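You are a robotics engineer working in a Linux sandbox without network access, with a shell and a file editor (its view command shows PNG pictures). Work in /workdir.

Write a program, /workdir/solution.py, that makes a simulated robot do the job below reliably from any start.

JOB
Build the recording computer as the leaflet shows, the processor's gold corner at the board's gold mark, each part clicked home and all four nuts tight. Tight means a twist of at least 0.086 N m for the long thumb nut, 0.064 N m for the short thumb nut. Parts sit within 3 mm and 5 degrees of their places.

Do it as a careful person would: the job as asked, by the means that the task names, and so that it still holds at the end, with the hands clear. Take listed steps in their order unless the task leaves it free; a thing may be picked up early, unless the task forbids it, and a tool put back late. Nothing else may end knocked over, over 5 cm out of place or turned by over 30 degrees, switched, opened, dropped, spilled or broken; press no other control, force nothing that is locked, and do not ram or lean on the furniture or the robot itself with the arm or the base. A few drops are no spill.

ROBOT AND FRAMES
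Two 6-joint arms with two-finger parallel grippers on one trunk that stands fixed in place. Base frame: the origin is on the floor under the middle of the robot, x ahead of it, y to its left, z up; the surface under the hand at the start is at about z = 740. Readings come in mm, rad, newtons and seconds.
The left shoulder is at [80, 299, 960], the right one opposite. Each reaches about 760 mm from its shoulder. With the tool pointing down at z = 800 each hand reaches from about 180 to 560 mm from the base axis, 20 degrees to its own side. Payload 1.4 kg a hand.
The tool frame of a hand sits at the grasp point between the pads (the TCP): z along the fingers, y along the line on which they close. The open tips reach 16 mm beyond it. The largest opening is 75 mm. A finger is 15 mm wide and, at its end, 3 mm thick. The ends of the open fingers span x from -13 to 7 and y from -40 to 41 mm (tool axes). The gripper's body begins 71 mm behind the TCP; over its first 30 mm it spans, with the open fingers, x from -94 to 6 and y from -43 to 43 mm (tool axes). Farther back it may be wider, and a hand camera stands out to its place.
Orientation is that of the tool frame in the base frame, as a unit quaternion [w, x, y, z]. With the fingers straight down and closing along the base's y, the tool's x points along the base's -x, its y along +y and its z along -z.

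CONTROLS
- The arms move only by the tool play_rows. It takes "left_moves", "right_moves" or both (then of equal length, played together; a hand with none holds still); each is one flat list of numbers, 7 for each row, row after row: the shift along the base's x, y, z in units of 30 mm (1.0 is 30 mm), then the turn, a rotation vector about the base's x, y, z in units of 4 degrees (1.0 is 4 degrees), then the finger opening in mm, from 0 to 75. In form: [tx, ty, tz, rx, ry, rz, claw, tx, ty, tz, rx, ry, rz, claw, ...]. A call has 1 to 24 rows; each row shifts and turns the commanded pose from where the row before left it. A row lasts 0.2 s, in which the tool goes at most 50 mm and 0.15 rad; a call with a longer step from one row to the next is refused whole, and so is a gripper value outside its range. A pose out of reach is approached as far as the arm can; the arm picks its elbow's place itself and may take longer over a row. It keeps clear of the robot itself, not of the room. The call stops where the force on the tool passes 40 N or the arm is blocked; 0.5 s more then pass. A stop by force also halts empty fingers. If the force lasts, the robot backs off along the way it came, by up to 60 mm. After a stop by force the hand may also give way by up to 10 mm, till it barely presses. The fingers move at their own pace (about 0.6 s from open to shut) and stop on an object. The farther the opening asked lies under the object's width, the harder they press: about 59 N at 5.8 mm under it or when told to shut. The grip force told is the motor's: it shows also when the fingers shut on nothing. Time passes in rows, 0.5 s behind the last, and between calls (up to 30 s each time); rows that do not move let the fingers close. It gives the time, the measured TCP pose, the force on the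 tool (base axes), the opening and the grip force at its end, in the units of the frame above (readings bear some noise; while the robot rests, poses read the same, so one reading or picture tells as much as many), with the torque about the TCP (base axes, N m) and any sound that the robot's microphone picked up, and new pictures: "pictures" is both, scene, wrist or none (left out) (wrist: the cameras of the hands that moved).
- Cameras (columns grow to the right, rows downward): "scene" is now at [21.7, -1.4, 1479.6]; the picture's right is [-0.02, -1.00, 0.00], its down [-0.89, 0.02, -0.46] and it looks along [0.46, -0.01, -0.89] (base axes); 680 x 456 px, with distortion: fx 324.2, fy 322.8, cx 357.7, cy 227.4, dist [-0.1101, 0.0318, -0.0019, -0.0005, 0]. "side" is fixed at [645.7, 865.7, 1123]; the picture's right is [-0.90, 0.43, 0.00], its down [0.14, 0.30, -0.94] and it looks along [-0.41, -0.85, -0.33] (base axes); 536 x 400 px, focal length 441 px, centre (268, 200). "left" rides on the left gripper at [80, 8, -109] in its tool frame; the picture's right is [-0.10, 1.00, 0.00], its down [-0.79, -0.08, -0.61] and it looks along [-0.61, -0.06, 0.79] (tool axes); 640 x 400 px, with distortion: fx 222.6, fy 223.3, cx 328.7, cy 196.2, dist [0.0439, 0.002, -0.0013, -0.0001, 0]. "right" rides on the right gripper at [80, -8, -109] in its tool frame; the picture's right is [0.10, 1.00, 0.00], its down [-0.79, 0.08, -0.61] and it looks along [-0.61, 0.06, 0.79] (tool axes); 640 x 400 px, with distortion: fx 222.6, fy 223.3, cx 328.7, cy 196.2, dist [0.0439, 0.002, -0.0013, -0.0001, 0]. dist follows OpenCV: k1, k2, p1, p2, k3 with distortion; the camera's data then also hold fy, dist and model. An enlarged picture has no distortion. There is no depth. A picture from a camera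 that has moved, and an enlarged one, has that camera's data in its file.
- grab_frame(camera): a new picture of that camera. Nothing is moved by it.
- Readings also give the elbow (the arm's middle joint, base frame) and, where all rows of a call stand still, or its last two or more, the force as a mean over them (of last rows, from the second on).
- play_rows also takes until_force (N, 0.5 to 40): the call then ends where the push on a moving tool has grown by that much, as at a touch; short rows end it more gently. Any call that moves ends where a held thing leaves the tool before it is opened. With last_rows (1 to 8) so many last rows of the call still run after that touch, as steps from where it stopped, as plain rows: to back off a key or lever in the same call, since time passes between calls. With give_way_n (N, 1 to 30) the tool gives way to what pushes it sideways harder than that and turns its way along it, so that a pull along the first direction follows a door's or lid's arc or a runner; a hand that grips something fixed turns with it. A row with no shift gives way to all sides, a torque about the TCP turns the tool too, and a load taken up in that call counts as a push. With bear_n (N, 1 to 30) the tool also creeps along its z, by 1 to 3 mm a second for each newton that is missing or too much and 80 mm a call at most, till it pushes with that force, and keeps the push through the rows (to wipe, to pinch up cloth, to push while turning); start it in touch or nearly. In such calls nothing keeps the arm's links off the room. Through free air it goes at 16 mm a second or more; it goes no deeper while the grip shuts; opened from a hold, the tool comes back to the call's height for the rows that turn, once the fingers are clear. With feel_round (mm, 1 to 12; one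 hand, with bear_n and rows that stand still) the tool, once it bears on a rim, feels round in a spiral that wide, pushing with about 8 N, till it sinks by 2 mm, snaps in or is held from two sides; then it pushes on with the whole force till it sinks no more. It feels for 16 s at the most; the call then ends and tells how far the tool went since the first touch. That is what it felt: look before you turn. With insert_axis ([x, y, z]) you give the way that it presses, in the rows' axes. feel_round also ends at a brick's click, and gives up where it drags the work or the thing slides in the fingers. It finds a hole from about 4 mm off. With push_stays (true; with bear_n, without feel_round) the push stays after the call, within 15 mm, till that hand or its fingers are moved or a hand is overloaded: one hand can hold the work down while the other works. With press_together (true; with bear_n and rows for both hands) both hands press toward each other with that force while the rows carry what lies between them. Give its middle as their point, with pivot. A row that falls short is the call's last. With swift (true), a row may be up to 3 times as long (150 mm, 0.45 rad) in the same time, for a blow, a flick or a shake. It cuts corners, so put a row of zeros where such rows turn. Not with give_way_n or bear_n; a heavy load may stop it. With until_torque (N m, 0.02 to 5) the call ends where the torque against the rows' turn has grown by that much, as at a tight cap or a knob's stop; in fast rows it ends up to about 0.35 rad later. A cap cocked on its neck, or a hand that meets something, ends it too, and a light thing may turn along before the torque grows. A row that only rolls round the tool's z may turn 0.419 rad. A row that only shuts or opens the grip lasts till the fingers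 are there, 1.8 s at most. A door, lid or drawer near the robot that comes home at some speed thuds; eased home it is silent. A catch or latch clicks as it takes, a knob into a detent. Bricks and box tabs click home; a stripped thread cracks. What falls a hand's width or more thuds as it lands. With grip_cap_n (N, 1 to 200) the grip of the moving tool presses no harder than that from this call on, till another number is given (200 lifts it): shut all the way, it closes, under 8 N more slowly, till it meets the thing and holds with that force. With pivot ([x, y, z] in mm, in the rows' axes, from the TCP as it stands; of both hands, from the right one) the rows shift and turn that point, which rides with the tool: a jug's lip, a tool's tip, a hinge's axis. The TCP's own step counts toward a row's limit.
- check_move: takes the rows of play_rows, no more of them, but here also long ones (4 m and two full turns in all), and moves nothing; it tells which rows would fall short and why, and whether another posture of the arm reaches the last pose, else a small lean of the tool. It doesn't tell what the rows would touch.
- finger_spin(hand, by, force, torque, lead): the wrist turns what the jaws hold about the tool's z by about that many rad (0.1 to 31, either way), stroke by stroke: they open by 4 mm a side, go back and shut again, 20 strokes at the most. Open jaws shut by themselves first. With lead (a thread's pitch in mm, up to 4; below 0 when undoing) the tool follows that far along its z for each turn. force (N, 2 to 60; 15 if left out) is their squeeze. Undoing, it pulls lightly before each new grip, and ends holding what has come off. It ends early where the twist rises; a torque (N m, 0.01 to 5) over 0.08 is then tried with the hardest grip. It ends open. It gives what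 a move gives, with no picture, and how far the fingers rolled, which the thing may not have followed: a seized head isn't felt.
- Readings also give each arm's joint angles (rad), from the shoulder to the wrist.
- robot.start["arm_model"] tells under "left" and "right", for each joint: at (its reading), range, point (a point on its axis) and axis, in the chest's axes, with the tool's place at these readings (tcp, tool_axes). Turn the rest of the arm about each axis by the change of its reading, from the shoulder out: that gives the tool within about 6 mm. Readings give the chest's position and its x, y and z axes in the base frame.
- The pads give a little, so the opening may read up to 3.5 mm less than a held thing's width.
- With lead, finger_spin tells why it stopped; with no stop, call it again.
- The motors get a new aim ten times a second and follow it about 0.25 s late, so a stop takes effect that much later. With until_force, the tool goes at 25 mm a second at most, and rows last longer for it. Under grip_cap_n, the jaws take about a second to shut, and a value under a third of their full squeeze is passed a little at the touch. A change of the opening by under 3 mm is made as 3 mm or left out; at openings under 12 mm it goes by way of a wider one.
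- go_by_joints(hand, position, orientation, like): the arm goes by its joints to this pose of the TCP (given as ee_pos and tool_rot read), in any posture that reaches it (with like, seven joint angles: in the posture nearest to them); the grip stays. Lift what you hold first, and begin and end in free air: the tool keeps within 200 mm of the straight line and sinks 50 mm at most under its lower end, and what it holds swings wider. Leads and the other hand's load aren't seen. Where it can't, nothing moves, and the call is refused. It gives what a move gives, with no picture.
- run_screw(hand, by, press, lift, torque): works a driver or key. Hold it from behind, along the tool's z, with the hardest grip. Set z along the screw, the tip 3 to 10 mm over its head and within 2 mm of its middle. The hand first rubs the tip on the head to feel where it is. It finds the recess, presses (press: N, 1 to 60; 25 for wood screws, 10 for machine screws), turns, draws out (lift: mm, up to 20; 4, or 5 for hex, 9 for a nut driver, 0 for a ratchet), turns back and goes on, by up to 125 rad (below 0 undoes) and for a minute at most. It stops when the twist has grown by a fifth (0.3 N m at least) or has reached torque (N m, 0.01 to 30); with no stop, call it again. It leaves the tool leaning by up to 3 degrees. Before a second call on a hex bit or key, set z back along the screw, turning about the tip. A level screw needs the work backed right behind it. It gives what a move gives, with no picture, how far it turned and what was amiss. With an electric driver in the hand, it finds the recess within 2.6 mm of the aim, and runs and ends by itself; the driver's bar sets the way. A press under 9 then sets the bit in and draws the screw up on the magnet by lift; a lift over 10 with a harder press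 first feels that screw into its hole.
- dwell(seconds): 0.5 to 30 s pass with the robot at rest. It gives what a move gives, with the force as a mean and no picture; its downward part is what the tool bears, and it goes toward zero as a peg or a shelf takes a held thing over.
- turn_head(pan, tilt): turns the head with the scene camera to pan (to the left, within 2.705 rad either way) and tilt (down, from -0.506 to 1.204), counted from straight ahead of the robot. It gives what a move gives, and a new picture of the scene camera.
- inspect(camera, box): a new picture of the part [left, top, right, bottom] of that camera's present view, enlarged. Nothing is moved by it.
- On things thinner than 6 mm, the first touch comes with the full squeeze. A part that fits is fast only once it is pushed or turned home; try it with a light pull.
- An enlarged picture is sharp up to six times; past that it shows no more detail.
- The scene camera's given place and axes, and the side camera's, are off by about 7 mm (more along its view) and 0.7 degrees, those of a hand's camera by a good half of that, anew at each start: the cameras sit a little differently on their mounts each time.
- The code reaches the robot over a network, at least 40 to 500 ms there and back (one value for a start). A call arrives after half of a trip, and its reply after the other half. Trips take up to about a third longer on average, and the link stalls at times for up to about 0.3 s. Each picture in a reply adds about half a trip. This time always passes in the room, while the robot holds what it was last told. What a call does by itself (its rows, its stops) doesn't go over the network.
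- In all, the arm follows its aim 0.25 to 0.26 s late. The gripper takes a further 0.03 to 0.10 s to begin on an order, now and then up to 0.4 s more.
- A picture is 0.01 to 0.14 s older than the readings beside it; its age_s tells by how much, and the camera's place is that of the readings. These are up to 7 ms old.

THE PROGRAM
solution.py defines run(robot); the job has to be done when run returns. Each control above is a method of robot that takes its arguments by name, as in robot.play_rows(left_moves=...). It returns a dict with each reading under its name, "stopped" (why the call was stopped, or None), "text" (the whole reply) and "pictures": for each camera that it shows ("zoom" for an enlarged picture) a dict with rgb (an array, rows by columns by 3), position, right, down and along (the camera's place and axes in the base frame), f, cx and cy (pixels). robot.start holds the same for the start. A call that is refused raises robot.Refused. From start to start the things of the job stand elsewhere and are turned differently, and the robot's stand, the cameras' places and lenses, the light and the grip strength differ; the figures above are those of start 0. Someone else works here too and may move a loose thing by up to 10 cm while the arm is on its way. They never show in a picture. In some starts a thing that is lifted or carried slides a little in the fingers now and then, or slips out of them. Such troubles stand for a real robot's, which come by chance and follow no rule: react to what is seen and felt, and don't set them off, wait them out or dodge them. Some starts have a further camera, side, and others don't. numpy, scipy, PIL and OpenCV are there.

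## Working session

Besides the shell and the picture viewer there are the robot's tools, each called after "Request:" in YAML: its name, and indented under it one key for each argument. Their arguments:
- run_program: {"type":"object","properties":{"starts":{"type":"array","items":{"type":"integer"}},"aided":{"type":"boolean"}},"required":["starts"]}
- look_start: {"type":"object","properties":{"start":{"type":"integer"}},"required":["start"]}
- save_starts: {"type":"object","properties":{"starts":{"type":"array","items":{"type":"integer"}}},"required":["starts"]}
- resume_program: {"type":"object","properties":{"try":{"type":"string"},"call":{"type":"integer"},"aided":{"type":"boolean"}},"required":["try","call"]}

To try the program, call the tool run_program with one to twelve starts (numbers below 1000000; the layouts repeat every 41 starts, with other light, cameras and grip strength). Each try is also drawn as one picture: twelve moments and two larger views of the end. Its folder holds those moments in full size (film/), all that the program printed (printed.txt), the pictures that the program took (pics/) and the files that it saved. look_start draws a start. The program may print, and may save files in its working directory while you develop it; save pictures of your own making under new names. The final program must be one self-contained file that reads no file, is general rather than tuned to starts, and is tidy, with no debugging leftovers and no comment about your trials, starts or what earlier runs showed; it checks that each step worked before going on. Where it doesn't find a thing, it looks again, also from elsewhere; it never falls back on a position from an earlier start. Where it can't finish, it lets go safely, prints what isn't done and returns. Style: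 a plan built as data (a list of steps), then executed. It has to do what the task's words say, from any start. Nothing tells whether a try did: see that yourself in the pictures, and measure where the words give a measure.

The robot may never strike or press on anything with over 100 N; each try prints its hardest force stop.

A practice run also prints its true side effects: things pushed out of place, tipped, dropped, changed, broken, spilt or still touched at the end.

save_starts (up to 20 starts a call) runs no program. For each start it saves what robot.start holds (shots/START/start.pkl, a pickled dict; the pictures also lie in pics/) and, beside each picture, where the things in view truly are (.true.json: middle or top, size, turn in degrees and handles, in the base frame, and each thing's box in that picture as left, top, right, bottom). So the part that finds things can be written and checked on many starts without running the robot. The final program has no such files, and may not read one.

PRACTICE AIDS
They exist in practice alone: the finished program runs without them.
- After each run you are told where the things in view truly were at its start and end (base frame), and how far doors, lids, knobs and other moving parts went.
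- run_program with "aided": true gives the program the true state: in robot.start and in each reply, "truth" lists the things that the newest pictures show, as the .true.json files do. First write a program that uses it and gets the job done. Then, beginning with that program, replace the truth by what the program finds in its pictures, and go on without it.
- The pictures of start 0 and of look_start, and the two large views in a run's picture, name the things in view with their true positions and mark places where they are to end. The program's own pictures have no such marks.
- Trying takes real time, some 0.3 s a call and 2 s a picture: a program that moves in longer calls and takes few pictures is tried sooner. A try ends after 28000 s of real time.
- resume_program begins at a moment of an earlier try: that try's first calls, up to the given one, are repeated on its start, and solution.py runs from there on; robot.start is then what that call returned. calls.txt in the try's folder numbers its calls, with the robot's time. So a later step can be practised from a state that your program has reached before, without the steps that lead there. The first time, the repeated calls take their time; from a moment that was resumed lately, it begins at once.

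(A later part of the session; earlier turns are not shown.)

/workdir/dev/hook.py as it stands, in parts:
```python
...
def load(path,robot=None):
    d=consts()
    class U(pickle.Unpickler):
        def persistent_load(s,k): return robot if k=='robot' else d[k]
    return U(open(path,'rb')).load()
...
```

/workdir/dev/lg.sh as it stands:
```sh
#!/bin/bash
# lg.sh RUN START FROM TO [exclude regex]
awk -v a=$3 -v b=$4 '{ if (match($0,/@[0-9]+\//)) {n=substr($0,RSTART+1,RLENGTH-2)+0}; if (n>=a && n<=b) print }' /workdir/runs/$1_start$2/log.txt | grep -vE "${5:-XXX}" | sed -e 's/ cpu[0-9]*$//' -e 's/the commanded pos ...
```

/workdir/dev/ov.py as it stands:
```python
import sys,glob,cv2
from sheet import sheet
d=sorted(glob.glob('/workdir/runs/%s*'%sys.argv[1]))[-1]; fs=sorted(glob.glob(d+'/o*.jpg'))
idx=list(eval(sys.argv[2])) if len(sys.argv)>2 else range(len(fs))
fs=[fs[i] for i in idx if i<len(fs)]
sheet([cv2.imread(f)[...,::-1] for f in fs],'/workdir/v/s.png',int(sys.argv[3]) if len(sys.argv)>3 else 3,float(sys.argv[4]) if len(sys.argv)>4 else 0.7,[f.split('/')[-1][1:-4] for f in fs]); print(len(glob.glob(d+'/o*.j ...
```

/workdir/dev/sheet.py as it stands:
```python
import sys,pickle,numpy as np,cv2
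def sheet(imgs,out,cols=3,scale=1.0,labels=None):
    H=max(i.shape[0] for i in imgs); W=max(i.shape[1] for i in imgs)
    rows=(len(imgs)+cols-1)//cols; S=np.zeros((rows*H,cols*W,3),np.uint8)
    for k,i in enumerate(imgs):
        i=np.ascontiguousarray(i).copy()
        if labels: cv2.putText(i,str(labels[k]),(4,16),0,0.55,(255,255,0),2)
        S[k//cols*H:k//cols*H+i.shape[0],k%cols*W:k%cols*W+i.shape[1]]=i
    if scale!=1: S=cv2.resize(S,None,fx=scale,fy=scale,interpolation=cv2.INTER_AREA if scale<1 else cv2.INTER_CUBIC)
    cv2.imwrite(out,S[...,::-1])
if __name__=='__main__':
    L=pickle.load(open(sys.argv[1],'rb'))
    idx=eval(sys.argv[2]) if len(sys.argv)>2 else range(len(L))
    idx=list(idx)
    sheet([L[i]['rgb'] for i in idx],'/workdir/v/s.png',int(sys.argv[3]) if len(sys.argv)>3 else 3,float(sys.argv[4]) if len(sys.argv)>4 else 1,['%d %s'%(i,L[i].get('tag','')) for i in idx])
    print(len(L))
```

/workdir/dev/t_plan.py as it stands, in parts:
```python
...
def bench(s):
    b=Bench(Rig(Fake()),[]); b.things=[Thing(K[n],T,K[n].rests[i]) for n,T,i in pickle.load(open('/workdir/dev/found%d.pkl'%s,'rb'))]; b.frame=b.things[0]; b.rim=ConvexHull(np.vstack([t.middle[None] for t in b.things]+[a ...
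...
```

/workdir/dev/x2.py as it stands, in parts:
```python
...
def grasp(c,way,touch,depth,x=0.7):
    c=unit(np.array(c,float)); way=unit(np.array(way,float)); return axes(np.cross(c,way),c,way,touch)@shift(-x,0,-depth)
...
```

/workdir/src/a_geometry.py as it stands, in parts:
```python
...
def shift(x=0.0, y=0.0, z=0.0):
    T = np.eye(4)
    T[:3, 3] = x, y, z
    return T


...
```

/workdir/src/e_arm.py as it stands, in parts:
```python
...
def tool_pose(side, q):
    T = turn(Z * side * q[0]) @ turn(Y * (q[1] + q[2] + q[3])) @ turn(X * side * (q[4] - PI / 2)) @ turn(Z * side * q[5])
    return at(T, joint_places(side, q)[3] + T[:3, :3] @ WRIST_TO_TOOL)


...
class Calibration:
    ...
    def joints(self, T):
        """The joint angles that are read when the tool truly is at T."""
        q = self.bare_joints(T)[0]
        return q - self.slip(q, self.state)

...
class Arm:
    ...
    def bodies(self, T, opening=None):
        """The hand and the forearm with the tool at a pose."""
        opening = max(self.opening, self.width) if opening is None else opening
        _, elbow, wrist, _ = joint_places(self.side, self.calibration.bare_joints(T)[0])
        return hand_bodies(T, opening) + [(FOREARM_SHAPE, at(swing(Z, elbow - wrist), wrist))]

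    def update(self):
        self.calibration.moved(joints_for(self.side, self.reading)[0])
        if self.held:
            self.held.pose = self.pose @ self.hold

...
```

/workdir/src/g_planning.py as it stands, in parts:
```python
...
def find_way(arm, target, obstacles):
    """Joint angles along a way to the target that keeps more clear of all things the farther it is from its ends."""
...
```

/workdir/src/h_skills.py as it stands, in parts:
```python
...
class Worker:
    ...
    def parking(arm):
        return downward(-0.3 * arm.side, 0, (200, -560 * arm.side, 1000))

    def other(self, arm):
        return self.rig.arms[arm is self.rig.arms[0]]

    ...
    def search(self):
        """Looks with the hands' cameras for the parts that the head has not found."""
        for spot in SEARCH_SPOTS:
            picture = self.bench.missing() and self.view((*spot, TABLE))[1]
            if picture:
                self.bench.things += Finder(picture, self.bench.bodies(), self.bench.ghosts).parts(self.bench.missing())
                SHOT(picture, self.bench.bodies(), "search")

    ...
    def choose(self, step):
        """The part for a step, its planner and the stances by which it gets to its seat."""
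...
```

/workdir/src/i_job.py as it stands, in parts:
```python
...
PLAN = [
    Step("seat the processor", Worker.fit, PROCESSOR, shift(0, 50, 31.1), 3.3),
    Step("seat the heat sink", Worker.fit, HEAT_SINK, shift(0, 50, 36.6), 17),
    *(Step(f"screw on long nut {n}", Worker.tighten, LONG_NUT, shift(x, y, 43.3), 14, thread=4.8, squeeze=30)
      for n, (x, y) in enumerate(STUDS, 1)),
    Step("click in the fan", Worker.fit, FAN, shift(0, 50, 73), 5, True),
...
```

```bash
cd /workdir && grep -n TROUBLE runs/030_start*/log.txt | sed -e 's/runs.030_//' | cut -c1-200; W=150 dev/lg.sh 030 0 1160 1200 "look|frame"
```

```text
start0/log.txt:612:TROUBLE Trouble there is no clear way for the right arm @1178/2110 cpu197
start0/log.txt:615:TROUBLE Trouble there is no clear way for the right arm @1179/2110 cpu200
start0/log.txt:618:TROUBLE Trouble there is no clear way for the right arm @1180/2110 cpu204
start1/log.txt:54:TROUBLE Trouble the heat sink needs another grasp @99/163 cpu37
start1/log.txt:459:TROUBLE Trouble the memory stick does not go home @784/1510 cpu146
start1/log.txt:503:TROUBLE Trouble the memory stick does not go home @844/1642 cpu153
start1/log.txt:715:TROUBLE Trouble the nut does not get tight @1274/2603 cpu210
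start2/log.txt:25:TROUBLE Astray the processor is not as it was seen @58/82 cpu41
start2/log.txt:34:TROUBLE Astray the processor is not as it was seen @90/128 cpu66
start2/log.txt:38:TROUBLE Trouble the right arm did not get there: None @119/177 cpu86
start2/log.txt:40:TROUBLE Trouble the right arm did not get there: None @120/178 cpu86
start3/log.txt:62:TROUBLE Trouble the right arm did not get there: stopped in row 3 (right hand): the held thing left the tool; the commanded pose is now the measured one @124/187 cpu40
start3/log.txt:174:TROUBLE Trouble the long nut needs another grasp @355/601 cpu78
start3/log.txt:348:TROUBLE Trouble the memory stick does not go home @643/1072 cpu127
start3/log.txt:351:TROUBLE Trouble there is no clear way for the left arm @644/1072 cpu142
start3/log.txt:435:TROUBLE Trouble the memory stick does not go home @752/1255 cpu170
start3/log.txt:584:TROUBLE Trouble the sound card cannot be brought to its place as it lies @961/1550 cpu215
start3/log.txt:590:TROUBLE Trouble the sound card cannot be brought to its place as it lies @965/1557 cpu221
start3/log.txt:596:TROUBLE Trouble the sound card cannot be brought to its place as it lies @969/1564 cpu226
start3/log.txt:602:TROUBLE Trouble the sound card cannot be brought to its place as it lies @973/1570 cpu231
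start4/log.txt:314:TROUBLE Trouble there is no clear way for the left arm @635/1128 cpu137
start4/log.txt:317:TROUBLE Trouble there is no clear way for the left arm @636/1128 cpu158
start4/log.txt:320:TROUBLE Trouble there is no clear way for the left arm @637/1128 cpu179
start4/log.txt:479:TROUBLE Trouble there is no clear way for the right arm @880/1625 cpu274
start4/log.txt:523:TROUBLE Trouble the left arm did not get there: stopped in row 5 (left hand): the force on the tool passed its limit at 46 N (the readings are from after the stop); the commanded po
start4/log.txt:629:TROUBLE Trouble the left arm did not get there: None @1166/2178 cpu310
start4/log.txt:633:TROUBLE Trouble the left arm did not get there: None @1168/2180 cpu310
start4/log.txt:639:TROUBLE Trouble the left arm did not get there: None @1174/2185 cpu311
start4/log.txt:704:TROUBLE Trouble the left arm did not get there: None @1285/2377 cpu328
start4/log.txt:774:TROUBLE Trouble there is no clear way for the right arm @1434/2702 cpu352
start4/log.txt:777:TROUBLE Trouble there is no clear way for the right arm @1435/2702 cpu364
start4/log.txt:780:TROUBLE Trouble there is no clear way for the right arm @1436/2702 cpu377
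start4/log.txt:797:TROUBLE Trouble there is no clear way for the right arm @1468/2807 cpu401
start5/log.txt:209:TROUBLE Trouble there is no clear way for the right arm @460/924 cpu86
start5/log.txt:212:TROUBLE Trouble there is no clear way for the right arm @461/924 cpu94
start5/log.txt:463:TROUBLE Trouble the left arm did not get there: None @826/1591 cpu176
start5/log.txt:470:TROUBLE Trouble the left arm did not get there: None @837/1616 cpu179
start5/log.txt:498:TROUBLE Astray the sound card is not as it was seen @868/1688 cpu191
start5/log.txt:508:TROUBLE Astray the sound card was not caught @908/1757 cpu215
start5/log.txt:518:TROUBLE Astray the sound card was not caught @948/1817 cpu238
start5/log.txt:528:TROUBLE Astray the sound card was not caught @988/1874 cpu259
start6/log.txt:147:TROUBLE Astray the long nut is not as it was seen @323/616 cpu90
start6/log.txt:178:TROUBLE Trouble the right arm did not get there: None @391/749 cpu129
start6/log.txt:182:TROUBLE Trouble the right arm did not get there: None @394/759 cpu130
start6/log.txt:186:TROUBLE Trouble the right arm did not get there: None @396/762 cpu130
start8/log.txt:187:TROUBLE Trouble the nut does not get tight @447/748 cpu75
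start8/log.txt:201:TROUBLE Trouble the right arm did not get there: None @474/790 cpu79
start8/log.txt:229:TROUBLE Trouble the nut does not get tight @546/906 cpu88
start8/log.txt:244:TROUBLE Trouble the right arm did not get there: None @578/958 cpu92
===== click in drive 1 @1164/2086
route 0.0 ['r0', 'r0'] @1164/2086
 travel left 27 [ 200. 560. 1000.] tilt 0 @1164/2086
 travel right 19 [ 474.8 -457.9 866.9] tilt 0 @1166/2097
 sight drive [((0.9), (0.91))] 5 [-0.7 -0.2 0.3|1.1 -1.4 -0.2]
 sight drive [((0.92), (0.93))] 5 [0.1 0.0 -0.1|0.1 0.2 0.0]
 grip right 6.1 7 F [ 1.7 -0.1 2. ] [0.1 -0.1 0.0|0.1 -0.1 0.2] @1175/2108
 hold 0.79 0.93 [-0.1 0.0 0.1|0.0 0.1 -0.0] [-0.1 -0.1 0.1|-0.2 0.1 1.2] SLIP
TROUBLE Trouble there is no clear way for the right arm @1178/2110
route 3.0 ['r0', 'r0'] @1178/2110
TROUBLE Trouble there is no clear way for the right arm @1179/2110
route 6.0 ['r0', 'r0'] @1179/2110
TROUBLE Trouble there is no clear way for the right arm @1180/2110
route 7.4 ['r0', 'ra46', 'la75', 'la42', 'ra41', 'r15'] @1180/2110
 travel right 44 [ 388.1 -53.3 1004.3] tilt 46 @1180/2110
 travel left 42 [387.2 30.7 968.3] tilt 76 @1182/2138
 sight held 0.81 [0.4 0.2 0.7|0.2 -1.1 3.0]
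 sight held 0.88 [-0.2 -0.3 -0.5|-0.5 1.6 -0.0]
 grip left 6.3 7 F [-0.3 0.3 -0.3] [0.0 -0.2 -0.1|0.6 0.0 0.1] @1194/2158
 travel right 35 [ 200. -560. 1000.] tilt 0 @1196/2161
 hold 0.88 0.87 [0.0 -0.3 0.0|-0.0 0.0 -0.3] [0.0 -0.3 0.0|0.2 0.0 -0.5]
 travel left 15 [425.5 -10.7 960.3] tilt 42 @1199/2170
 travel right 25 [ 422.2 -100.6 1029.5] tilt 41 @1200/2174
 sight held 0.67 [0.2 -1.2 -0.2|5.7 3.8 3.2]
 sight held 0.79 [0.4 0.4 -0.2|-4.6 -2.6 -2.3]
```

```bash
cd /workdir && W=150 dev/lg.sh 030 3 625 660 "look|frame|press"; echo; W=150 dev/lg.sh 030 5 440 480 "look|frame|press"; echo;  W=150 dev/lg.sh 030 4 1410 1480 "look|frame|press"
```

```text
 lower False h 5.0 F [ 0.8 -0.3 -0.8] [0.1 -0.2 -0.2|0.1 -0.4 5.0] @627/1039
 felt ['the left tool went since the first touch: [-0.5, 0.3, -3.3]'] [4.3 8. 8.1]
 eased stopped in row 2 (left hand): the force on the tool changed by as much as was asked; the commanded pose now lies on the row's line, as far alon
 lower True h 2.0 F [ 1.8 -1.2 0.6] [2.3 -0.4 0.2|-0.4 -0.2 2.0] @630/1060
TROUBLE Trouble the memory stick does not go home @643/1072
route 0.7 ['l3', 'l4'] @643/1072
TROUBLE Trouble there is no clear way for the left arm @644/1072
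route 3.6 ['l3', 'l4'] @644/1072
 travel left 2 [248.3 182. 839.9] tilt 4 @645/1072
 views 0.83 [-0.0 -0.1 0.0|-0.2 0.2 0.2]
 hold 0.75 0.76 [-0.0 2.0 -0.0|0.8 0.0 -1.2] [-0.0 2.5 0.0|1.0 0.0 -1.3]
 miss 12.80 [-2.7 0.2 -0.2|-0.6 -2.4 28.2]
 views 0.80 [-0.0 -0.1 -0.0|-0.2 0.2 -0.0]
 hold 0.75 0.78 [0.0 2.0 -0.0|0.7 -0.0 -1.0] [-0.1 2.4 0.1|1.0 0.1 -1.3]
 miss 0.88 [-0.5 0.2 0.2|-0.6 -0.2 0.2]
 lower False h 3.3 F [ 1.5 -1.8 -0.9] [-0.2 0.1 0.1|0.0 0.2 3.3] @657/1102
 views 0.81 [-0.0 -0.1 0.0|-0.3 0.2 0.3]
 measure 0.78 [-0.5 -0.0 -0.1|0.4 0.3 0.6]

===== click in the fan @446/898
route 2.0 ['r45', 'r45'] @446/898
 travel left 24 [ 200. 560. 1000.] tilt 0 @446/898
 travel right 25 [ 460.4 -391.2 794.1] tilt 45 @447/906
 sight fan [((0.86), (0.87))] 0.0 [0.2 0.1 0.1|-0.4 -0.6 0.3]
 sight fan [((0.86), (0.87))] 0.0 [0.0 0.1 0.1|-0.2 -0.2 0.0]
 grip right 48.8 50 F [-0.6 -0.3 1.6] [-0.1 0.0 0.1|-0.0 0.4 0.1] @457/922
 hold 0.85 0.87 [-0.0 -0.0 -0.0|0.2 -0.0 0.0] [0.0 0.1 -0.0|0.4 -0.0 -0.3]
TROUBLE Trouble there is no clear way for the right arm @460/924
route 1.3 ['r45', 'r45'] @460/924
TROUBLE Trouble there is no clear way for the right arm @461/924
route 2.5 ['r45', 'r45', 'l0', 'l0'] @461/924
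 travel right 28 [340. -67.7 794.2] tilt 45 @461/924
 hold 0.92 0.93 [-0.0 -0.0 -0.0|0.2 0.0 0.0] [-0.0 0.0 -0.0|0.4 -0.0 -0.3]
 travel right 37 [ 200. -560. 1000.] tilt 0 @469/956
 travel left 38 [340. -60.7 794. ] tilt 0 @471/966
 sight fan [((0.93), (0.94))] 0.0 [-0.0 -0.0 -0.1|-0.1 0.1 0.2]
 sight fan [((0.93), (0.93))] 0.0 [-0.0 -0.0 -0.0|0.0 -0.0 -0.0]

===== click in drive 2 @1418/2683
route 0.0 ['r0', 'r0'] @1418/2683
 travel right 18 [ 443.5 -364.9 866.9] tilt 0 @1418/2683
 sight drive [((0.87), (0.87))] 5 [-0.3 0.2 0.1|0.3 -0.7 -0.1]
 sight drive [((0.77), (0.84))] 5 [1.5 -0.1 0.1|0.4 2.8 -0.2]
 grip right 6.1 7 F [-3.4 0.5 0. ] [0.1 -0.3 -0.1|0.1 -0.7 0.5] @1431/2701
 hold 0.62 0.86 [0.3 0.0 -0.0|-0.0 -0.5 -0.0] [0.3 -0.3 0.0|-1.1 -0.5 -0.2] SLIP
TROUBLE Trouble there is no clear way for the right arm @1434/2702
route 3.0 ['r2', 'r0'] @1434/2702
TROUBLE Trouble there is no clear way for the right arm @1435/2702
route 6.0 ['r2', 'r0'] @1435/2702
TROUBLE Trouble there is no clear way for the right arm @1436/2702
route 8.3 ['r2', 'ra32', 'la72', 'la72', 'ra32', 'r0'] @1436/2702
 travel right 20 [ 412.7 -46.1 1018.1] tilt 32 @1436/2702
 travel left 40 [393.6 28.8 975.2] tilt 72 @1437/2751
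 sight held 0.88 [0.1 -0.6 -0.3|3.8 0.9 3.4]
 sight held 0.82 [-0.2 0.0 0.2|-0.0 -0.3 0.1]
 grip left 6.3 7 F [1.1 0.9 1.5] [-0.0 -0.1 0.0|-0.1 0.2 -0.1] @1445/2768
 travel right 24 [ 200. -560. 1000.] tilt 0 @1447/2771
 hold 0.70 0.70 [0.0 -0.2 0.0|0.0 -0.0 0.1] [0.0 1.0 0.0|-0.2 -0.0 -1.5]
 travel left 1 [419.2 -1.1 961.3] tilt 71 @1449/2776
 travel right 24 [ 416. -84. 1046.8] tilt 32 @1450/2778
 sight held 0.82 [0.6 -0.0 0.3|-1.8 0.0 -1.7]
 sight held 0.87 [-0.3 0.0 0.4|-1.3 1.6 -0.1]
 grip right 6.1 7 F [ 0.6 0.2 -0.3] [0.0 0.1 0.0|0.7 -0.4 -0.1] @1462/2794
 travel left 39 [ 200. 560. 1000.] tilt 0 @1464/2798
 hold 0.79 0.82 [0.1 0.1 0.0|0.3 -0.2 -0.6] [-0.1 0.5 -0.3|0.3 -0.2 -0.0]
TROUBLE Trouble there is no clear way for the right arm @1468/2807
 travel right 12 [ 320. -240. 861.5] tilt 0 @1468/2807
 hold 0.82 0.83 [-0.1 0.2 0.0|0.2 0.1 -0.5] [-0.1 -1.3 0.1|-2.9 0.1 0.9]
 travel right 22 [ 200. -560. 1000.] tilt 0 @1476/2834
```

```bash
cd /workdir && cat > dev/ck.py <<'EOF'
from hook import *
from i_job import *
import re
def ck(run,start,call):
    """worker at the last checkpoint at or before call"""
    L=[(int(m[1]),float(m[2]),l) for l in open('/workdir/runs/%s_start%d/log.txt'%(run,start)) if l.startswith('=====') for m in [re.search(r'@(\d+)/(\d+)',l)]]
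    n,t,l=[e for e in L if e[0]<=call][-1]
    t0=os.path.getmtime('/workdir/runs/%s_start%d/log.txt'%(run,start))
    for f in sorted(glob.glob('/workdir/ck/*.pkl'),key=lambda f:abs(os.path.getmtime(f)-t0)):
        if abs(float(os.path.basename(f).split('_')[0])-t)<0.6:
            (w,left),m=load(f,None)
            if m==n: print(l.strip()); return w,PLAN[-left]
def place(arm,T):
    q=arm.calibration.joints(T); R=tool_pose(arm.side,q)
    arm.rig.readings[arm.hand+'_ee_pos']=R[:3,3]; arm.rig.readings[arm.hand+'_tool_rot']=np.roll(Rotation.from_matrix(R[:3,:3]).as_quat(),1); arm.update()
EOF
cat > dev/t_way.py <<'EOF'
from ck import *
for s,c in ((0,1170),(5,450),(4,1430),(4,630),(4,875),(3,620)):
    w,step=ck('030',s,c); th,pl,st=w.choose(step); arm=st[0].arm
    for a in w.rig.arms: place(a,w.parking(a))
    place(arm,shift(z=30)@st[0].tool); arm.held=th; arm.hold=inv(st[0].tool)@th.pose; arm.opening=0; w.rig.readings[arm.hand+'_grip_width']=st[0].grasp.width; arm.update()
    o=w.other(arm); t=time.time()
    try: r=len(find_way(arm,shift(z=step.rise+30)@st[1].tool,w.bench.bodies(th)+o.bodies(o.pose)))
    except Trouble as e: r=e
    print(s,c,len(st),r,'%.1fs'%(time.time()-t))
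EOF
cd dev && python t_way.py; du -sh ../ck; cd ..; W=150 dev/lg.sh 030 4 615 660 "look|frame|press";  W=150 dev/lg.sh 030 4 860 900 "look|frame|press"
```

```text
===== click in drive 1 @1164/2086 cpu190
0 1170 2 there is no clear way for the right arm 1.4s
===== click in the fan @446/898 cpu78
5 450 2 there is no clear way for the right arm 2.7s
===== click in drive 2 @1418/2683 cpu338
4 1430 2 there is no clear way for the right arm 10.8s
===== click in memory stick 2 @622/1106 cpu113
4 630 2 27 2.2s
===== click in the graphics card @861/1561 cpu228
4 875 4 23 0.3s
===== click in memory stick 1 @533/911 cpu105
3 620 2 34 2.0s
1.8G	../ck
===== click in memory stick 2 @622/1106
route 0.2 ['l16', 'l15'] @622/1106
 travel left 21 [533.9 324.1 814.1] tilt 16 @622/1106
 sight memory stick [((0.77), (0.78))] 6.5 [-1.5 0.1 -0.1|-0.8 -0.4 0.4]
 sight memory stick [((0.77), (0.8))] 6.5 [1.2 -0.0 -0.1|-0.1 0.6 -0.0]
 grip left 5.9 6.6 F [3.7 0. 0.1] [0.1 -0.3 -0.0|0.3 0.5 0.3] @632/1126
 hold 0.76 0.78 [0.2 0.0 -0.2|-0.0 -0.1 -0.0] [0.1 0.2 -0.2|-0.5 -0.1 0.1]
TROUBLE Trouble there is no clear way for the left arm @635/1128
route 3.2 ['l16', 'l15'] @635/1128
TROUBLE Trouble there is no clear way for the left arm @636/1128
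route 6.2 ['l16', 'l15'] @636/1128
TROUBLE Trouble there is no clear way for the left arm @637/1128
route 7.3 ['l16', 'la38', 'ra46', 'ra46', 'la45', 'l0'] @637/1128
 travel left 21 [425.3 25.7 967.6] tilt 38 @637/1128
 travel right 25 [ 396.8 -42.8 1005.9] tilt 47 @638/1206
 sight held 0.86 [-0.1 -0.2 -0.7|1.9 1.7 -1.6]
 sight held 0.89 [-0.0 0.1 0.0|-0.2 0.9 -0.7]
 grip right 38.2 39 F [-3.7 -1.5 0.1] [-0.3 -0.0 0.2|-0.1 0.3 -0.9] @645/1218
 travel left 27 [ 200. 560. 1000.] tilt 0 @647/1221
 hold 0.86 0.83 [0.2 0.2 0.3|0.1 0.1 -0.9] [-0.1 0.4 0.0|1.4 -0.0 -2.9]
 travel right 1 [400.4 -10.8 974.6] tilt 46 @650/1228
 travel left 26 [ 422.6 64. 1000.4] tilt 45 @651/1230
 sight held 0.84 [0.3 0.2 0.8|-1.2 -0.5 2.8]
 sight held 0.84 [0.0 -0.2 -0.1|-1.2 -1.5 -0.0]
===== click in the graphics card @861/1561
route 8.6 ['l14', 'la61', 'ra57', 'r45'] @861/1561
 travel right 43 [ 200. -560. 1000.] tilt 0 @861/1561
 travel left 20 [417.5 533.9 800.8] tilt 14 @863/1600
 sight graphics card [((0.7), (0.76))] 0 [-0.5 -2.6 -1.3|2.8 3.1 -6.7]
 sight graphics card [((0.66), (0.74))] 0 [1.1 0.7 0.4|-0.6 -0.5 2.8]
 grip left 59.8 61 F [ 0.7 1.2 -0.7] [0.4 -0.2 -0.1|0.8 0.6 0.3] @877/1617
 hold 0.71 0.73 [-0.3 -0.0 0.6|0.6 -0.8 -0.2] [-0.3 -0.1 0.6|0.7 -0.8 -0.4]
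 travel left 22 [393.4 -24.6 993.7] tilt 61 @879/1619
TROUBLE Trouble there is no clear way for the right arm @880/1625
route 8.4 ['l60', 'la61', 'ra44', 'ra58', 'la40', 'l0'] @880/1625
 travel left 1 [393.4 -24.6 993.7] tilt 61 @880/1625
 travel right 24 [ 374.4 -105. 1062.8] tilt 44 @881/1649
 sight held 0.74 [-0.0 0.5 -1.1|-1.7 1.4 -2.4]
 sight held 0.73 [-0.0 0.1 0.2|-0.2 -0.1 1.0]
 grip right 59.6 61 F [-1.2 -1.9 -0.4] [0.1 0.1 0.2|0.1 1.0 0.2] @888/1662
 travel left 31 [ 200. 560. 1000.] tilt 0 @890/1665
 hold 0.63 0.70 [-0.1 0.1 -0.1|-0.2 0.3 -0.3] [-0.2 0.8 -0.2|0.1 0.2 -0.8]
 travel right 17 [ 361.9 -58.8 1029.2] tilt 58 @893/1673
 travel left 26 [ 379.3 17.8 1047.6] tilt 41 @894/1678
 sight held 0.79 [1.4 -1.1 0.3|0.8 2.8 1.5]
 sight held 0.75 [0.1 0.1 -0.4|-1.2 -0.9 0.2]
```

```bash
cd /workdir && for s in 0 1 2 3 4 5 6 8; do echo "== $s"; grep -E "reach|short" runs/030_start$s/texts.txt | cut -c1-330 | awk 'NR%3==1' | head -6; done
```

```text
== 0
== 1
904 right hand out of reach, approached as far as the arm can: row 1 (row 1: the arm would meet the robot's body; short by 3.0 mm and 0.017 rad)
907 right hand out of reach, approached as far as the arm can: row 1 (row 1: the arm would meet the robot's body; short by 9.0 mm and 0.035 rad)
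910 right hand out of reach, approached as far as the arm can: row 1 (row 1: the arm would meet the robot's body; short by 9.0 mm and 0.035 rad)
913 right hand out of reach, approached as far as the arm can: row 1 (row 1: the arm would meet the robot's body; short by 9.0 mm and 0.035 rad)
== 2
119 right hand out of reach, approached as far as the arm can: row 7 (row 7: the arm would meet the robot's body; short by 3.0 mm and 0.035 rad)
== 3
== 4
== 5
== 6
80 right hand out of reach, approached as far as the arm can: row 13 (row 13: joint 4 at its end (1 is at the shoulder); short by 10.0 mm and 0.017 rad)
== 8
```

```bash
cd /workdir && for s in 2 4 5 6 8; do echo "== $s"; grep -E "reach|short" runs/030_start$s/texts.txt | cut -c1-230 | head -8; done; W=150 dev/lg.sh 030 6 70 84 "look|frame|press";  W=150 dev/lg.sh 030 6 300 400 "look|frame|press|stroke"; W=150 dev/lg.sh 030 1 870 916 "look|frame"
```

```text
== 2
119 right hand out of reach, approached as far as the arm can: row 7 (row 7: the arm would meet the robot's body; short by 3.0 mm and 0.035 rad)
120 right hand out of reach, approached as far as the arm can: row 1 (row 1: the arm would meet the robot's body; short by 5.0 mm and 0.052 rad)
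== 4
== 5
== 6
80 right hand out of reach, approached as far as the arm can: row 13 (row 13: joint 4 at its end (1 is at the shoulder); short by 10.0 mm and 0.017 rad)
394 right hand out of reach, approached as far as the arm can: row 9 (row 9: joint 4 at its end (1 is at the shoulder); short by 19.0 mm and 0.07 rad)
396 right hand out of reach, approached as far as the arm can: row 4 (row 4: joint 4 at its end (1 is at the shoulder); short by 13.0 mm and 0.052 rad)
== 8
 travel right 37 [ 200. -560. 1000.] tilt 0 @78/133
 travel left 32 [260.4 -20.6 789.5] tilt 0 @80/143
 sight processor [((0.86), (0.87))] 0.0 [0.0 -0.2 -0.1|1.7 1.0 -0.0]
 sight processor [((0.84), (0.84))] 0.0 [-0.1 -0.0 0.0|-0.1 0.1 0.1]
===== screw on long nut 2 @319/600
route 3.3 ['l30', 'l60'] @319/600
 travel left 48 [166.3 534. 796.6] tilt 30 @319/600
 sight long nut [((0.04), (0.16)), ((0.13), (0.23))] 10 [3.5 10.8 -7.4|12.1 -0.5 0.2]
 seek long nut
TROUBLE Astray the long nut is not as it was seen @323/616
 travel left 21 [ 200. 560. 1000.] tilt 0 @323/616
survey [('long nut', (0.53)), ('card rack', (0.3))] missing [] @346/637
route 3.1 ['r18', 'r60'] @346/637
 travel right 33 [ 301.1 -199.1 794.9] tilt 18 @346/637
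 sight long nut [((0.67), (0.68)), ((0.44), (0.46))] 0 [-0.5 5.9 -4.1|-1.0 0.3 -0.1]
 sight long nut [((0.77), (0.77)), ((0.41), (0.43))] 0 [-0.0 -0.4 0.0|0.0 -0.0 -0.0]
 grip right 17.8 20 F [-0.5 0.5 -0.2] [0.0 -0.2 -0.3|0.1 -0.3 -1.2] @356/696
 hold 0.77 0.76 [0.0 -0.0 -0.0|0.0 -0.0 0.0] [0.0 -1.0 -0.0|-0.3 -0.0 0.4]
 travel right 37 [338.6 103. 872.9] tilt 60 @359/697
 views 0.75 [-0.0 0.0 0.1|-0.2 -0.6 0.4]
 hold 0.85 0.86 [0.0 -0.0 -0.0|0.0 -0.1 0.0] [-0.0 0.1 0.0|-0.3 -0.0 0.5]
 miss 12.20 [0.2 0.4 -0.3|-3.2 1.0 29.3]
 views 0.71 [-0.0 0.1 0.2|-0.2 -0.7 0.3]
 hold 0.85 0.86 [-0.0 -0.0 0.0|0.0 -0.0 0.0] [-0.0 0.2 0.0|-0.2 0.0 0.5]
 miss 2.01 [-0.3 -0.1 -0.1|0.9 -1.7 -1.4]
 lower False h 2.3 F [0.8 0.1 0.8] [0.9 -0.8 -0.0|3.9 3.2 2.3] @378/728
 views 0.74 [-0.0 0.0 0.2|-0.2 -0.8 0.4]
 measure 0.60 [-1.1 2.1 -0.0|1.9 -0.0 -2.6]
 travel right 34 [346.6 106.3 864.1] tilt 15 @385/731
 views 0.79 [-0.1 0.1 -0.1|-0.2 -0.3 0.6]
TROUBLE Trouble the right arm did not get there: None @391/749
 travel right 35 [ 200. -560. 1000.] tilt 0 @392/749
TROUBLE Trouble the right arm did not get there: None @394/759
 travel right 4 [ 200. -560. 1000.] tilt 0 @395/759
TROUBLE Trouble the right arm did not get there: None @396/762
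 grip right 35.1 36 F [-3. 0.5 0.5] [-0.1 0.2 -0.0|-0.3 1.0 0.4] @882/1713
 hold 0.56 0.85 [-0.0 -0.0 -0.0|0.0 -0.1 0.1] [-0.1 5.5 -0.0|0.5 -0.1 -0.5] SLIP
 travel right 46 [365.9 -29.4 822. ] tilt 50 @885/1715
 views 0.77 [-0.3 -0.1 -0.2|0.3 -0.2 -0.0]
 hold 0.93 0.93 [-0.0 -0.0 -0.0|-0.0 -0.0 0.1] [0.0 -1.6 -0.0|-0.5 -0.0 -0.1]
 miss 13.71 [-0.4 0.1 -0.0|3.0 -4.8 31.2]
 views 0.77 [-0.1 -0.0 -0.3|0.2 -0.4 -0.1]
 hold 0.90 0.90 [-0.0 0.0 -0.0|0.0 -0.0 0.0] [0.0 -1.0 -0.0|-0.3 -0.0 -0.1]
 miss 0.32 [-0.1 -0.1 0.0|-0.1 -0.2 0.5]
 lower False h 0.2 F [-1.3 -1. 4.4] [-0.2 -0.2 -0.0|0.2 -0.2 0.2] @897/1741
 press [ 0. 0. -3.5] [-1.2 1. 4.7] [0.2 -0.3 0.2|-0.4 -0.2 -0.3]
 press [ 0. 0. -7.] [-0.3 3.5 6.9] [0.4 0.3 0.4|-1.2 -0.2 -1.4]
 press [ 0. 0.2 -10.5] [3. 2.8 3.2] [0.6 0.4 0.5|-2.0 -0.1 -2.0]
 press [ 0. 0.2 -14. ] [ 1.9 -0.5 7.4] [0.2 1.0 0.5|-3.0 -0.7 -3.6]
 press [ 0. 0.2 -17.5] [ 2. 2.4 11.8] [0.5 1.1 0.7|-4.1 -0.5 -4.5]
 press [ 0. 0.2 -21. ] [ 3. 3.5 12.5] [0.4 1.4 0.7|-5.5 -1.8 -5.9]
 press [ 0. 0.5 -24.5] [ 1.4 0.6 17.4] [0.1 1.6 0.7|-6.0 -2.6 -6.6]
 press [ 0. 0.5 -28. ] [ 1.9 2. 16.5] [0.1 1.6 0.7|-6.1 -2.6 -6.5]
 press [ 0. 0.5 -31.5] [ 3.1 2.5 16.9] [0.1 1.6 0.7|-6.1 -2.6 -6.5]
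 press [ 0.1 0.5 -35. ] [ 2.7 1.8 16.7] [0.1 1.6 0.7|-6.1 -2.6 -6.5]
 press [ 0.1 0.5 -38.5] [ 2.7 1.6 16.8] [0.1 1.6 0.7|-6.1 -2.6 -6.5]
 press [ 0.1 0.5 -42. ] [ 1.8 1.1 16.3] [0.1 1.6 0.7|-6.1 -2.6 -6.5]
 press [ 0.1 0.5 -45.5] [ 2.6 1.3 16.5] [0.1 1.6 0.7|-6.2 -2.6 -6.6]
 press [ 0.1 0.5 -49. ] [ 2.2 1.1 16.3] [0.1 1.6 0.7|-6.2 -2.6 -6.6]
 press [ 0.1 0.5 -52.5] [ 3.1 1.2 16.3] [0.1 1.6 0.7|-6.2 -2.5 -6.6]
 press [ 0.1 0.5 -56. ] [ 2. 1.7 16.7] [0.1 1.6 0.7|-6.2 -2.5 -6.6]
 views 0.79 [-0.3 -0.1 -0.3|0.1 -0.5 0.0]
 measure 0.91 [-0.0 1.1 0.2|-0.6 -0.3 -0.4]
```

```bash
cd /workdir && awk '$1>=890 && $1<=925' runs/030_start1/texts.txt | cut -c1-260; awk '$1>=372 && $1<=396' runs/030_start6/texts.txt | cut -c1-260; ls runs/030_start6/o03[6-9]*; tail -1 runs/030_start6/truth.txt | tr ';' '\n' | grep -iE "nut|sink|frame"; python dev/ov.py 030_start6 "range(-8,0)" 4 0.55
```

```text
904 right hand out of reach, approached as far as the arm can: row 1 (row 1: the arm would meet the robot's body; short by 3.0 mm and 0.017 rad)
905 right hand out of reach, approached as far as the arm can: row 1 (row 1: the arm would meet the robot's body; short by 9.0 mm and 0.035 rad)
906 right hand out of reach, approached as far as the arm can: row 1 (row 1: the arm would meet the robot's body; short by 9.0 mm and 0.035 rad)
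907 right hand out of reach, approached as far as the arm can: row 1 (row 1: the arm would meet the robot's body; short by 9.0 mm and 0.035 rad)
908 right hand out of reach, approached as far as the arm can: row 1 (row 1: the arm would meet the robot's body; short by 9.0 mm and 0.035 rad)
909 right hand out of reach, approached as far as the arm can: row 1 (row 1: the arm would meet the robot's body; short by 9.0 mm and 0.035 rad)
910 right hand out of reach, approached as far as the arm can: row 1 (row 1: the arm would meet the robot's body; short by 9.0 mm and 0.035 rad)
911 right hand out of reach, approached as far as the arm can: row 1 (row 1: the arm would meet the robot's body; short by 9.0 mm and 0.035 rad)
912 right hand out of reach, approached as far as the arm can: row 1 (row 1: the arm would meet the robot's body; short by 9.0 mm and 0.035 rad)
913 right hand out of reach, approached as far as the arm can: row 1 (row 1: the arm would meet the robot's body; short by 9.0 mm and 0.035 rad)
914 heard: snap | stopped in row 4 (right hand): the force on the tool passed its limit at 51 N (the readings are from after the stop); the commanded pose is now the measured one
394 right hand out of reach, approached as far as the arm can: row 9 (row 9: joint 4 at its end (1 is at the shoulder); short by 19.0 mm and 0.07 rad)
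396 right hand out of reach, approached as far as the arm can: row 4 (row 4: joint 4 at its end (1 is at the shoulder); short by 13.0 mm and 0.052 rad)
runs/030_start6/o0364_3hold.jpg
runs/030_start6/o0364_4hold.jpg
runs/030_start6/o0373_5hold.jpg
runs/030_start6/o0373_6hold.jpg
runs/030_start6/o0384_7measure.jpg
runs/030_start6/o0384_8measure.jpg
396 open computer frame [390.0, 150.0, 791.0] y174.0 t0
 heat sink [404.0, 99.0, 798.0] y174.0 t1
 long thumb nut [455.0, 93.0, 806.0] y114.0 t0
 long thumb nut [364.0, 111.0, 808.0] y-72.0 t22
 short thumb nut [369.0, -227.0, 748.0] y140.0 t0
 short thumb nut [384.0, -290.0, 748.0] y64.0 t0
48
```

View /workdir/v/s.png

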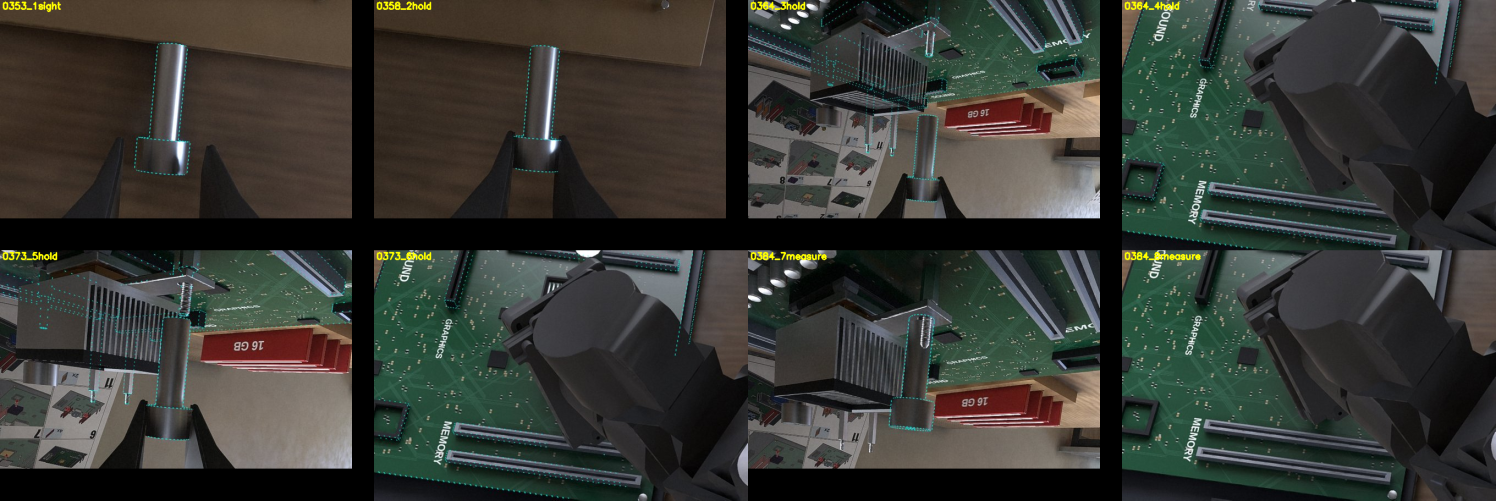

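```bash
cd /workdir && cat dev/tab.py; W=130 dev/lg.sh 030 1 735 870 "look|frame|views|eased|travel"
```

```text
import sys,re,glob
run=sys.argv[1]; pat=sys.argv[2]
for f in sorted(glob.glob('runs/%s_start*/log.txt'%run),key=lambda f:int(re.findall(r'start(\d+)',f)[0])):
    on=False; out=''
    for l in open(f):
        if l.startswith('====='):
            if out: print(out)
            on=bool(re.search(pat,l)); out=(re.findall(r'start(\d+)',f)[0]+' '+' '.join(l.split()[1:-2][-2:])+': ') if on else ''
        elif on:
            if l.startswith('route'): out+=''.join(re.findall(r"'(\w+)'",l)[-1:])+' '
            if l.startswith('  miss'): last=l.split()[1]+'('+' '.join(l.split('|')[1].split()[:2])+')'
            if l.startswith(' lower'): out+=('F' if 'True' in l else ' m'+last+' ')+'h'+l.split()[3]+' '
            if l.startswith('  press'): pf=re.findall(r'\[([^\]]*)\]',l); snap='snap' in l; out=re.sub(r'P\S+ $','',out)+'P%s%s '%(pf[1].split()[2],'*'*snap)
            if l.startswith('  measure'): out+='z'+l.split()[-1][:-1]+' '
            if l.startswith('TROUBLE'): out+='!! '
    if out: print(out)
 hold 0.76 0.80 [-0.0 0.6 0.2|0.4 0.1 -0.9] [-0.1 -4.0 -0.1|-3.3 -0.0 1.2]
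 miss 11.37 [0.5 0.4 0.1|1.0 2.2 27.3]
 hold 0.76 0.81 [0.0 0.7 0.2|0.4 0.1 -0.8] [-0.1 -4.0 -0.2|-3.3 -0.0 1.4]
 miss 0.55 [-0.1 0.0 -0.2|0.4 -0.0 0.5]
 lower False h 3.1 F [-2.1 1.9 4.6] [0.3 0.1 0.0|-1.1 -0.3 3.1] @753/1454
 press [ 0. 0. -3.5] [ 4.1 -4.4 6.2] [-0.0 0.1 -0.1|-2.1 -0.5 3.4]
 press [ 0.5 -0.7 -7. ] [-4.7 5.9 4.9] [0.1 0.4 -0.1|-2.4 -0.5 1.2]
 press [ -0.3 0.8 -10.5] [ 4.3 -3.9 11.3] [-0.1 0.5 -0.3|-3.7 -0.4 0.6]
 press [ 0.3 0.3 -14. ] [-2.9 2.8 12.6] [0.1 0.9 -0.3|-4.1 0.7 -0.8]
 press [ 0.3 0.3 -17.5] [ 2.7 -2.4 16.9] [0.2 0.9 -0.2|-4.3 1.4 -1.8]
 press [ 0.3 0.3 -21. ] [ 2.8 -2.2 17.7] [0.2 1.0 -0.2|-5.1 2.0 -3.1]
 press [ 0.3 0.3 -24.5] [ 2.7 -2.9 20.2] [0.5 1.3 -0.4|-6.3 2.9 -5.1]
 press [ 0.3 0.3 -28. ] [ 3.6 -2. 23.2] [0.7 1.6 -0.3|-6.8 3.4 -6.3]
 press [ 0.6 0.3 -31.5] [ 4.4 -3.8 24.9] [0.9 1.8 -0.4|-7.5 3.7 -8.2]
 press [ 1.3 -0.1 -35. ] [-0.5 0.8 25. ] [0.9 2.1 -0.4|-8.8 4.2 -12.5]
 press [ 1.3 -0.1 -38.5] [-0.2 1.5 27.8] [0.8 2.0 -0.5|-9.6 4.6 -13.8]
 press [ 1.3 -0.1 -42. ] [ 6.3 -5.7 31. ] [0.8 2.3 -0.5|-10.1 4.4 -14.3]
 hold 0.73 0.80 [-0.1 -0.2 -0.0|-0.4 -0.0 0.1] [-0.2 -3.7 -0.3|-3.4 -0.1 1.7]
 miss 10.51 [0.1 -0.2 -0.0|-0.9 0.1 25.9]
 hold 0.77 0.82 [-0.0 0.7 0.0|0.3 0.0 -0.8] [-0.2 -3.6 -0.4|-3.3 -0.1 1.7]
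 miss 1.39 [-0.2 1.0 0.2|-0.6 -0.5 1.4]
 lower False h 4.0 F [1. 0.4 7.1] [0.2 -0.4 -0.4|-0.3 -0.4 4.0] @780/1486
 felt ['the left tool went since the first touch: [2.5, -0.2, -1.0]'] [-4.4 4.3 9.4]
 lower True h 6.2 F [ 2. -1.2 1.2] [0.2 -3.0 -0.1|6.5 -1.7 6.2] @783/1508
TROUBLE Trouble the memory stick does not go home @784/1510
route 3.6 ['l31', 'l31'] @784/1510
 hold 0.67 0.81 [0.2 -0.5 -0.1|0.2 -0.2 0.3] [-0.2 0.6 -0.4|-1.8 -0.1 1.3] SLIP
 miss 11.80 [-0.1 1.2 0.3|1.6 -1.1 27.4]
 hold 0.79 0.79 [-0.0 0.0 -0.1|-0.1 -0.0 0.3] [-0.0 0.1 -0.1|-0.1 -0.0 0.4]
 miss 1.19 [0.1 -0.2 0.2|0.8 0.6 -0.2]
 lower False h 4.2 F [ 1.4 -0.5 5.5] [-0.0 -0.1 0.2|0.7 -0.1 4.2] @803/1533
 felt ['the left tool went since the first touch: [0.8, 0.0, -2.8]'] [4.4 0. 9.3]
 lower True h 6.5 F [ 1. -1.8 3.1] [-0.0 -3.0 0.8|5.4 -1.2 6.5] @806/1556
 hold 0.33 0.79 [0.1 -0.1 -0.0|0.1 -0.1 -0.1] [-0.0 8.6 0.0|2.9 0.0 -3.7] SLIP
 miss 15.06 [1.3 8.7 0.0|-4.0 1.5 26.4]
 hold 0.80 0.81 [-0.2 0.2 -0.0|0.1 0.1 0.1] [-0.2 0.8 -0.0|0.6 0.0 0.8]
 miss 0.74 [0.4 0.2 0.1|-0.1 0.2 -1.3]
 lower False h 4.8 F [-3.7 1.6 6. ] [-0.3 -0.7 -0.0|1.7 -0.2 4.8] @824/1578
 felt ['the left tool went since the first touch: [-0.8, 1.8, -2.9]'] [4.8 1.4 8.7]
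 lower True h 6.0 F [-5.4 2. 9.4] [0.4 -2.0 0.9|3.4 -1.7 6.0] @827/1601
 hold 0.52 0.80 [0.1 0.3 -0.2|0.0 -0.1 -0.3] [-0.0 3.4 0.1|0.9 0.0 -1.7] SLIP
 miss 12.50 [0.6 3.6 0.2|-1.2 0.4 26.9]
 hold 0.79 0.80 [-0.1 0.2 -0.0|0.1 0.1 0.2] [-0.1 1.1 -0.0|0.9 0.0 1.1]
 miss 0.88 [0.2 0.2 -0.0|-0.5 0.6 -1.0]
 lower False h 5.2 F [-2.8 3.9 -0.2] [0.4 -0.5 0.3|1.1 0.1 5.2] @840/1617
 felt ['the left tool went since the first touch: [1.1, -0.1, -2.7]'] [-0.1 3.8 12.2]
 lower True h 8.0 F [0.5 0.4 1.5] [0.7 -4.7 0.6|6.3 -1.4 8.0] @843/1640
TROUBLE Trouble the memory stick does not go home @844/1642
route 1.4 ['l44', 'l44'] @844/1642
 hold 0.43 0.82 [0.1 0.1 0.0|-0.4 -0.0 -0.0] [-0.0 9.0 -0.3|-0.2 -0.1 -4.4] SLIP
 miss 15.83 [1.0 9.5 0.3|-2.8 0.9 27.7]
 hold 0.86 0.85 [0.1 0.1 -0.2|0.3 -0.1 -0.6] [0.1 1.0 -0.1|1.3 -0.1 -0.4]
 miss 0.91 [-0.2 0.1 0.1|-0.6 0.5 0.3]
 lower False h 7.6 F [ 2.8 -3.8 -0.9] [0.3 -1.2 0.5|3.5 -0.7 7.6] @858/1660
 felt ['the left tool went since the first touch: [0.2, 1.4, -2.2]'] [0.9 0.7 1. ]
 lower True h 5.1 F [-1.9 -0.6 2.8] [0.3 -2.6 0.4|3.5 -0.5 5.1] heard: snap @860/1674
 measure 0.79 [1.1 1.1 0.1|2.8 -0.4 1.6]
===== click in the chip cooler @867/1682
route 1.7 ['r45', 'r45'] @867/1682
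 sight chip cooler [((0.89), (0.89))] 0.0 [-0.0 -0.0 -0.0|0.5 -0.1 -0.3]
 sight chip cooler [((0.84), (0.86))] 0.0 [-0.0 -0.1 -0.3|-0.0 0.0 -0.1]
```

```bash
cd /workdir && python dev/tab.py 030 "memory"; W=130 dev/lg.sh 030 1 700 735 "look|frame|views|eased|travel|press"
```

```text
0 stick 1: l15  m0.69(-0.6 0.2) h5.3 Fh4.3  m0.81(0.3 0.3) h5.2 Fh2.3 P14.3* z0.9 
0 stick 2: l15  m0.64(0.5 0.0) h3.9 Fh2.1 P12.2* z-0.5 
0 stick 3: l0  m1.04(0.2 0.9) h6.6 Fh5.2  m1.44(-0.3 0.9) h5.2 Fh3.6  m0.45(-0.0 -0.0) h5.4 Fh3.0 P14.6* z0.2 
0 stick 4: l15  m1.92(1.1 1.1) h4.4 Fh2.7 P15.2* z-0.2 
1 stick 1: l15  m1.10(1.0 -0.1) h5.5 Fh1.9 P17.* z-0.7 
1 stick 2: l30  m1.08(0.7 -0.0) h3.7 Fh1.4 P32.  m1.59(-1.5 0.4) h2.9 P18.2* z-0.4 
1 stick 3: l15  m1.50(1.2 0.7) h3.9 Fh3.9  m1.38(1.0 -0.7) h5.5 Fh5.3  m1.09(-0.9 -0.3) h3.8 Fh1.7 P13.8* z-0.1 
1 stick 4: l30  m0.90(0.7 0.1) h4.9 Fh2.4 P32.4  m0.55(0.4 -0.0) h3.1 P31.  m1.39(-0.6 -0.5) h4.0 Fh6.2 !! l31  m1.19(0.8 0.6) h4.2 Fh6.5  m0.74(-0.1 0.2) h4.8 Fh6.0  m0.88(-0.5 0.6) h5.2 Fh8.0 !! l44  m0.91(-0.6 0.5) h7.6 Fh5.1 z1.6 
3 stick 1: l0  m0.92(0.8 -0.1) h5.6 Fh2.4 P32.4  m0.74(0.3 -0.2) h2.7 P18.2  m1.19(0.1 1.1) h5.0 Fh2.0 P33.8 !! l4 !! l4  m0.88(-0.6 -0.2) h3.3 P10.* z0.6 
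3 stick 2: l15  m0.87(-0.3 0.6) h5.5 Fh2.7 P27.8  m1.38(0.0 -1.3) h5.1 Fh3.6  m1.13(-1.0 0.5) h4.2 Fh3.7 !! l17  m0.67(0.2 0.5) h5.1 Fh3.4 P16.3* z0.3 
3 stick 3: l0  m0.77(-0.5 -0.3) h4.3 Fh0.5 P6.8* z-0.0 
3 stick 4: l0  m1.29(0.2 1.2) h5.2 Fh2.6 P14.1* z-0.1 
4 stick 1: l15  m0.84(-0.1 0.1) h4.8 Fh1.8 P17.2* z0.6 
4 stick 2: l15 !! l15 !! l15 !! l0  m0.63(-0.0 -0.1) h4.0 Fh2.1 P18.5* z0.6 
4 stick 3: l15  m1.15(1.0 0.2) h3.9 Fh2.3 P15.8* z0.2 
4 stick 4: l15  m0.91(-0.4 0.4) h5.1 Fh3.9  m0.71(-0.5 -0.4) h4.4 Fh3.3 P11.2* z0.1 
5 stick 1: l0  m1.15(0.1 -0.0) h4.4 Fh2.4 P28.7  m1.02(-0.3 -0.9) h4.6 Fh2.2 P15.2* z0.4 
5 stick 2: l0  m0.94(0.3 -0.5) h3.8 Fh2.3 P14.3* z-0.2 
5 stick 3: l0  m0.44(0.1 -0.1) h3.4 P12.8* z0.4 
5 stick 4: l0  m0.85(0.6 0.5) h3.9 Fh1.8 P28.4  m1.14(-0.1 -1.1) h3.9 Fh3.4 P15.8* z0.4 
 grip left 6.1 6.6 F [ 1.4 -0.3 3.3] [-0.0 -0.0 0.1|0.5 0.6 0.1] @704/1373
 hold 0.79 0.81 [0.1 0.0 -0.1|0.0 0.2 0.0] [0.1 -0.7 -0.2|-1.7 -0.0 1.7]
 hold 0.76 0.80 [0.0 -0.0 -0.0|0.0 -0.1 0.0] [-0.2 -1.2 -0.2|-2.0 -0.1 1.0]
 miss 11.71 [0.3 -0.3 -0.1|1.3 2.0 28.4]
 hold 0.77 0.81 [-0.0 -0.0 -0.1|0.1 -0.0 0.0] [-0.2 -1.3 -0.3|-2.0 -0.0 1.2]
 miss 0.90 [0.2 -0.2 -0.0|0.7 0.1 1.2]
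 lower False h 4.9 F [-5.2 6.7 1.1] [0.2 -0.2 0.1|0.5 0.1 4.9] @720/1398
 felt ['the left tool went since the first touch: [-0.4, 0.0, -2.2]'] [ 0.9 -5. 9.8]
 lower True h 2.4 F [ 3.4 -4.3 8.5] [-0.1 0.7 0.0|0.1 0.8 2.4] @723/1419
```

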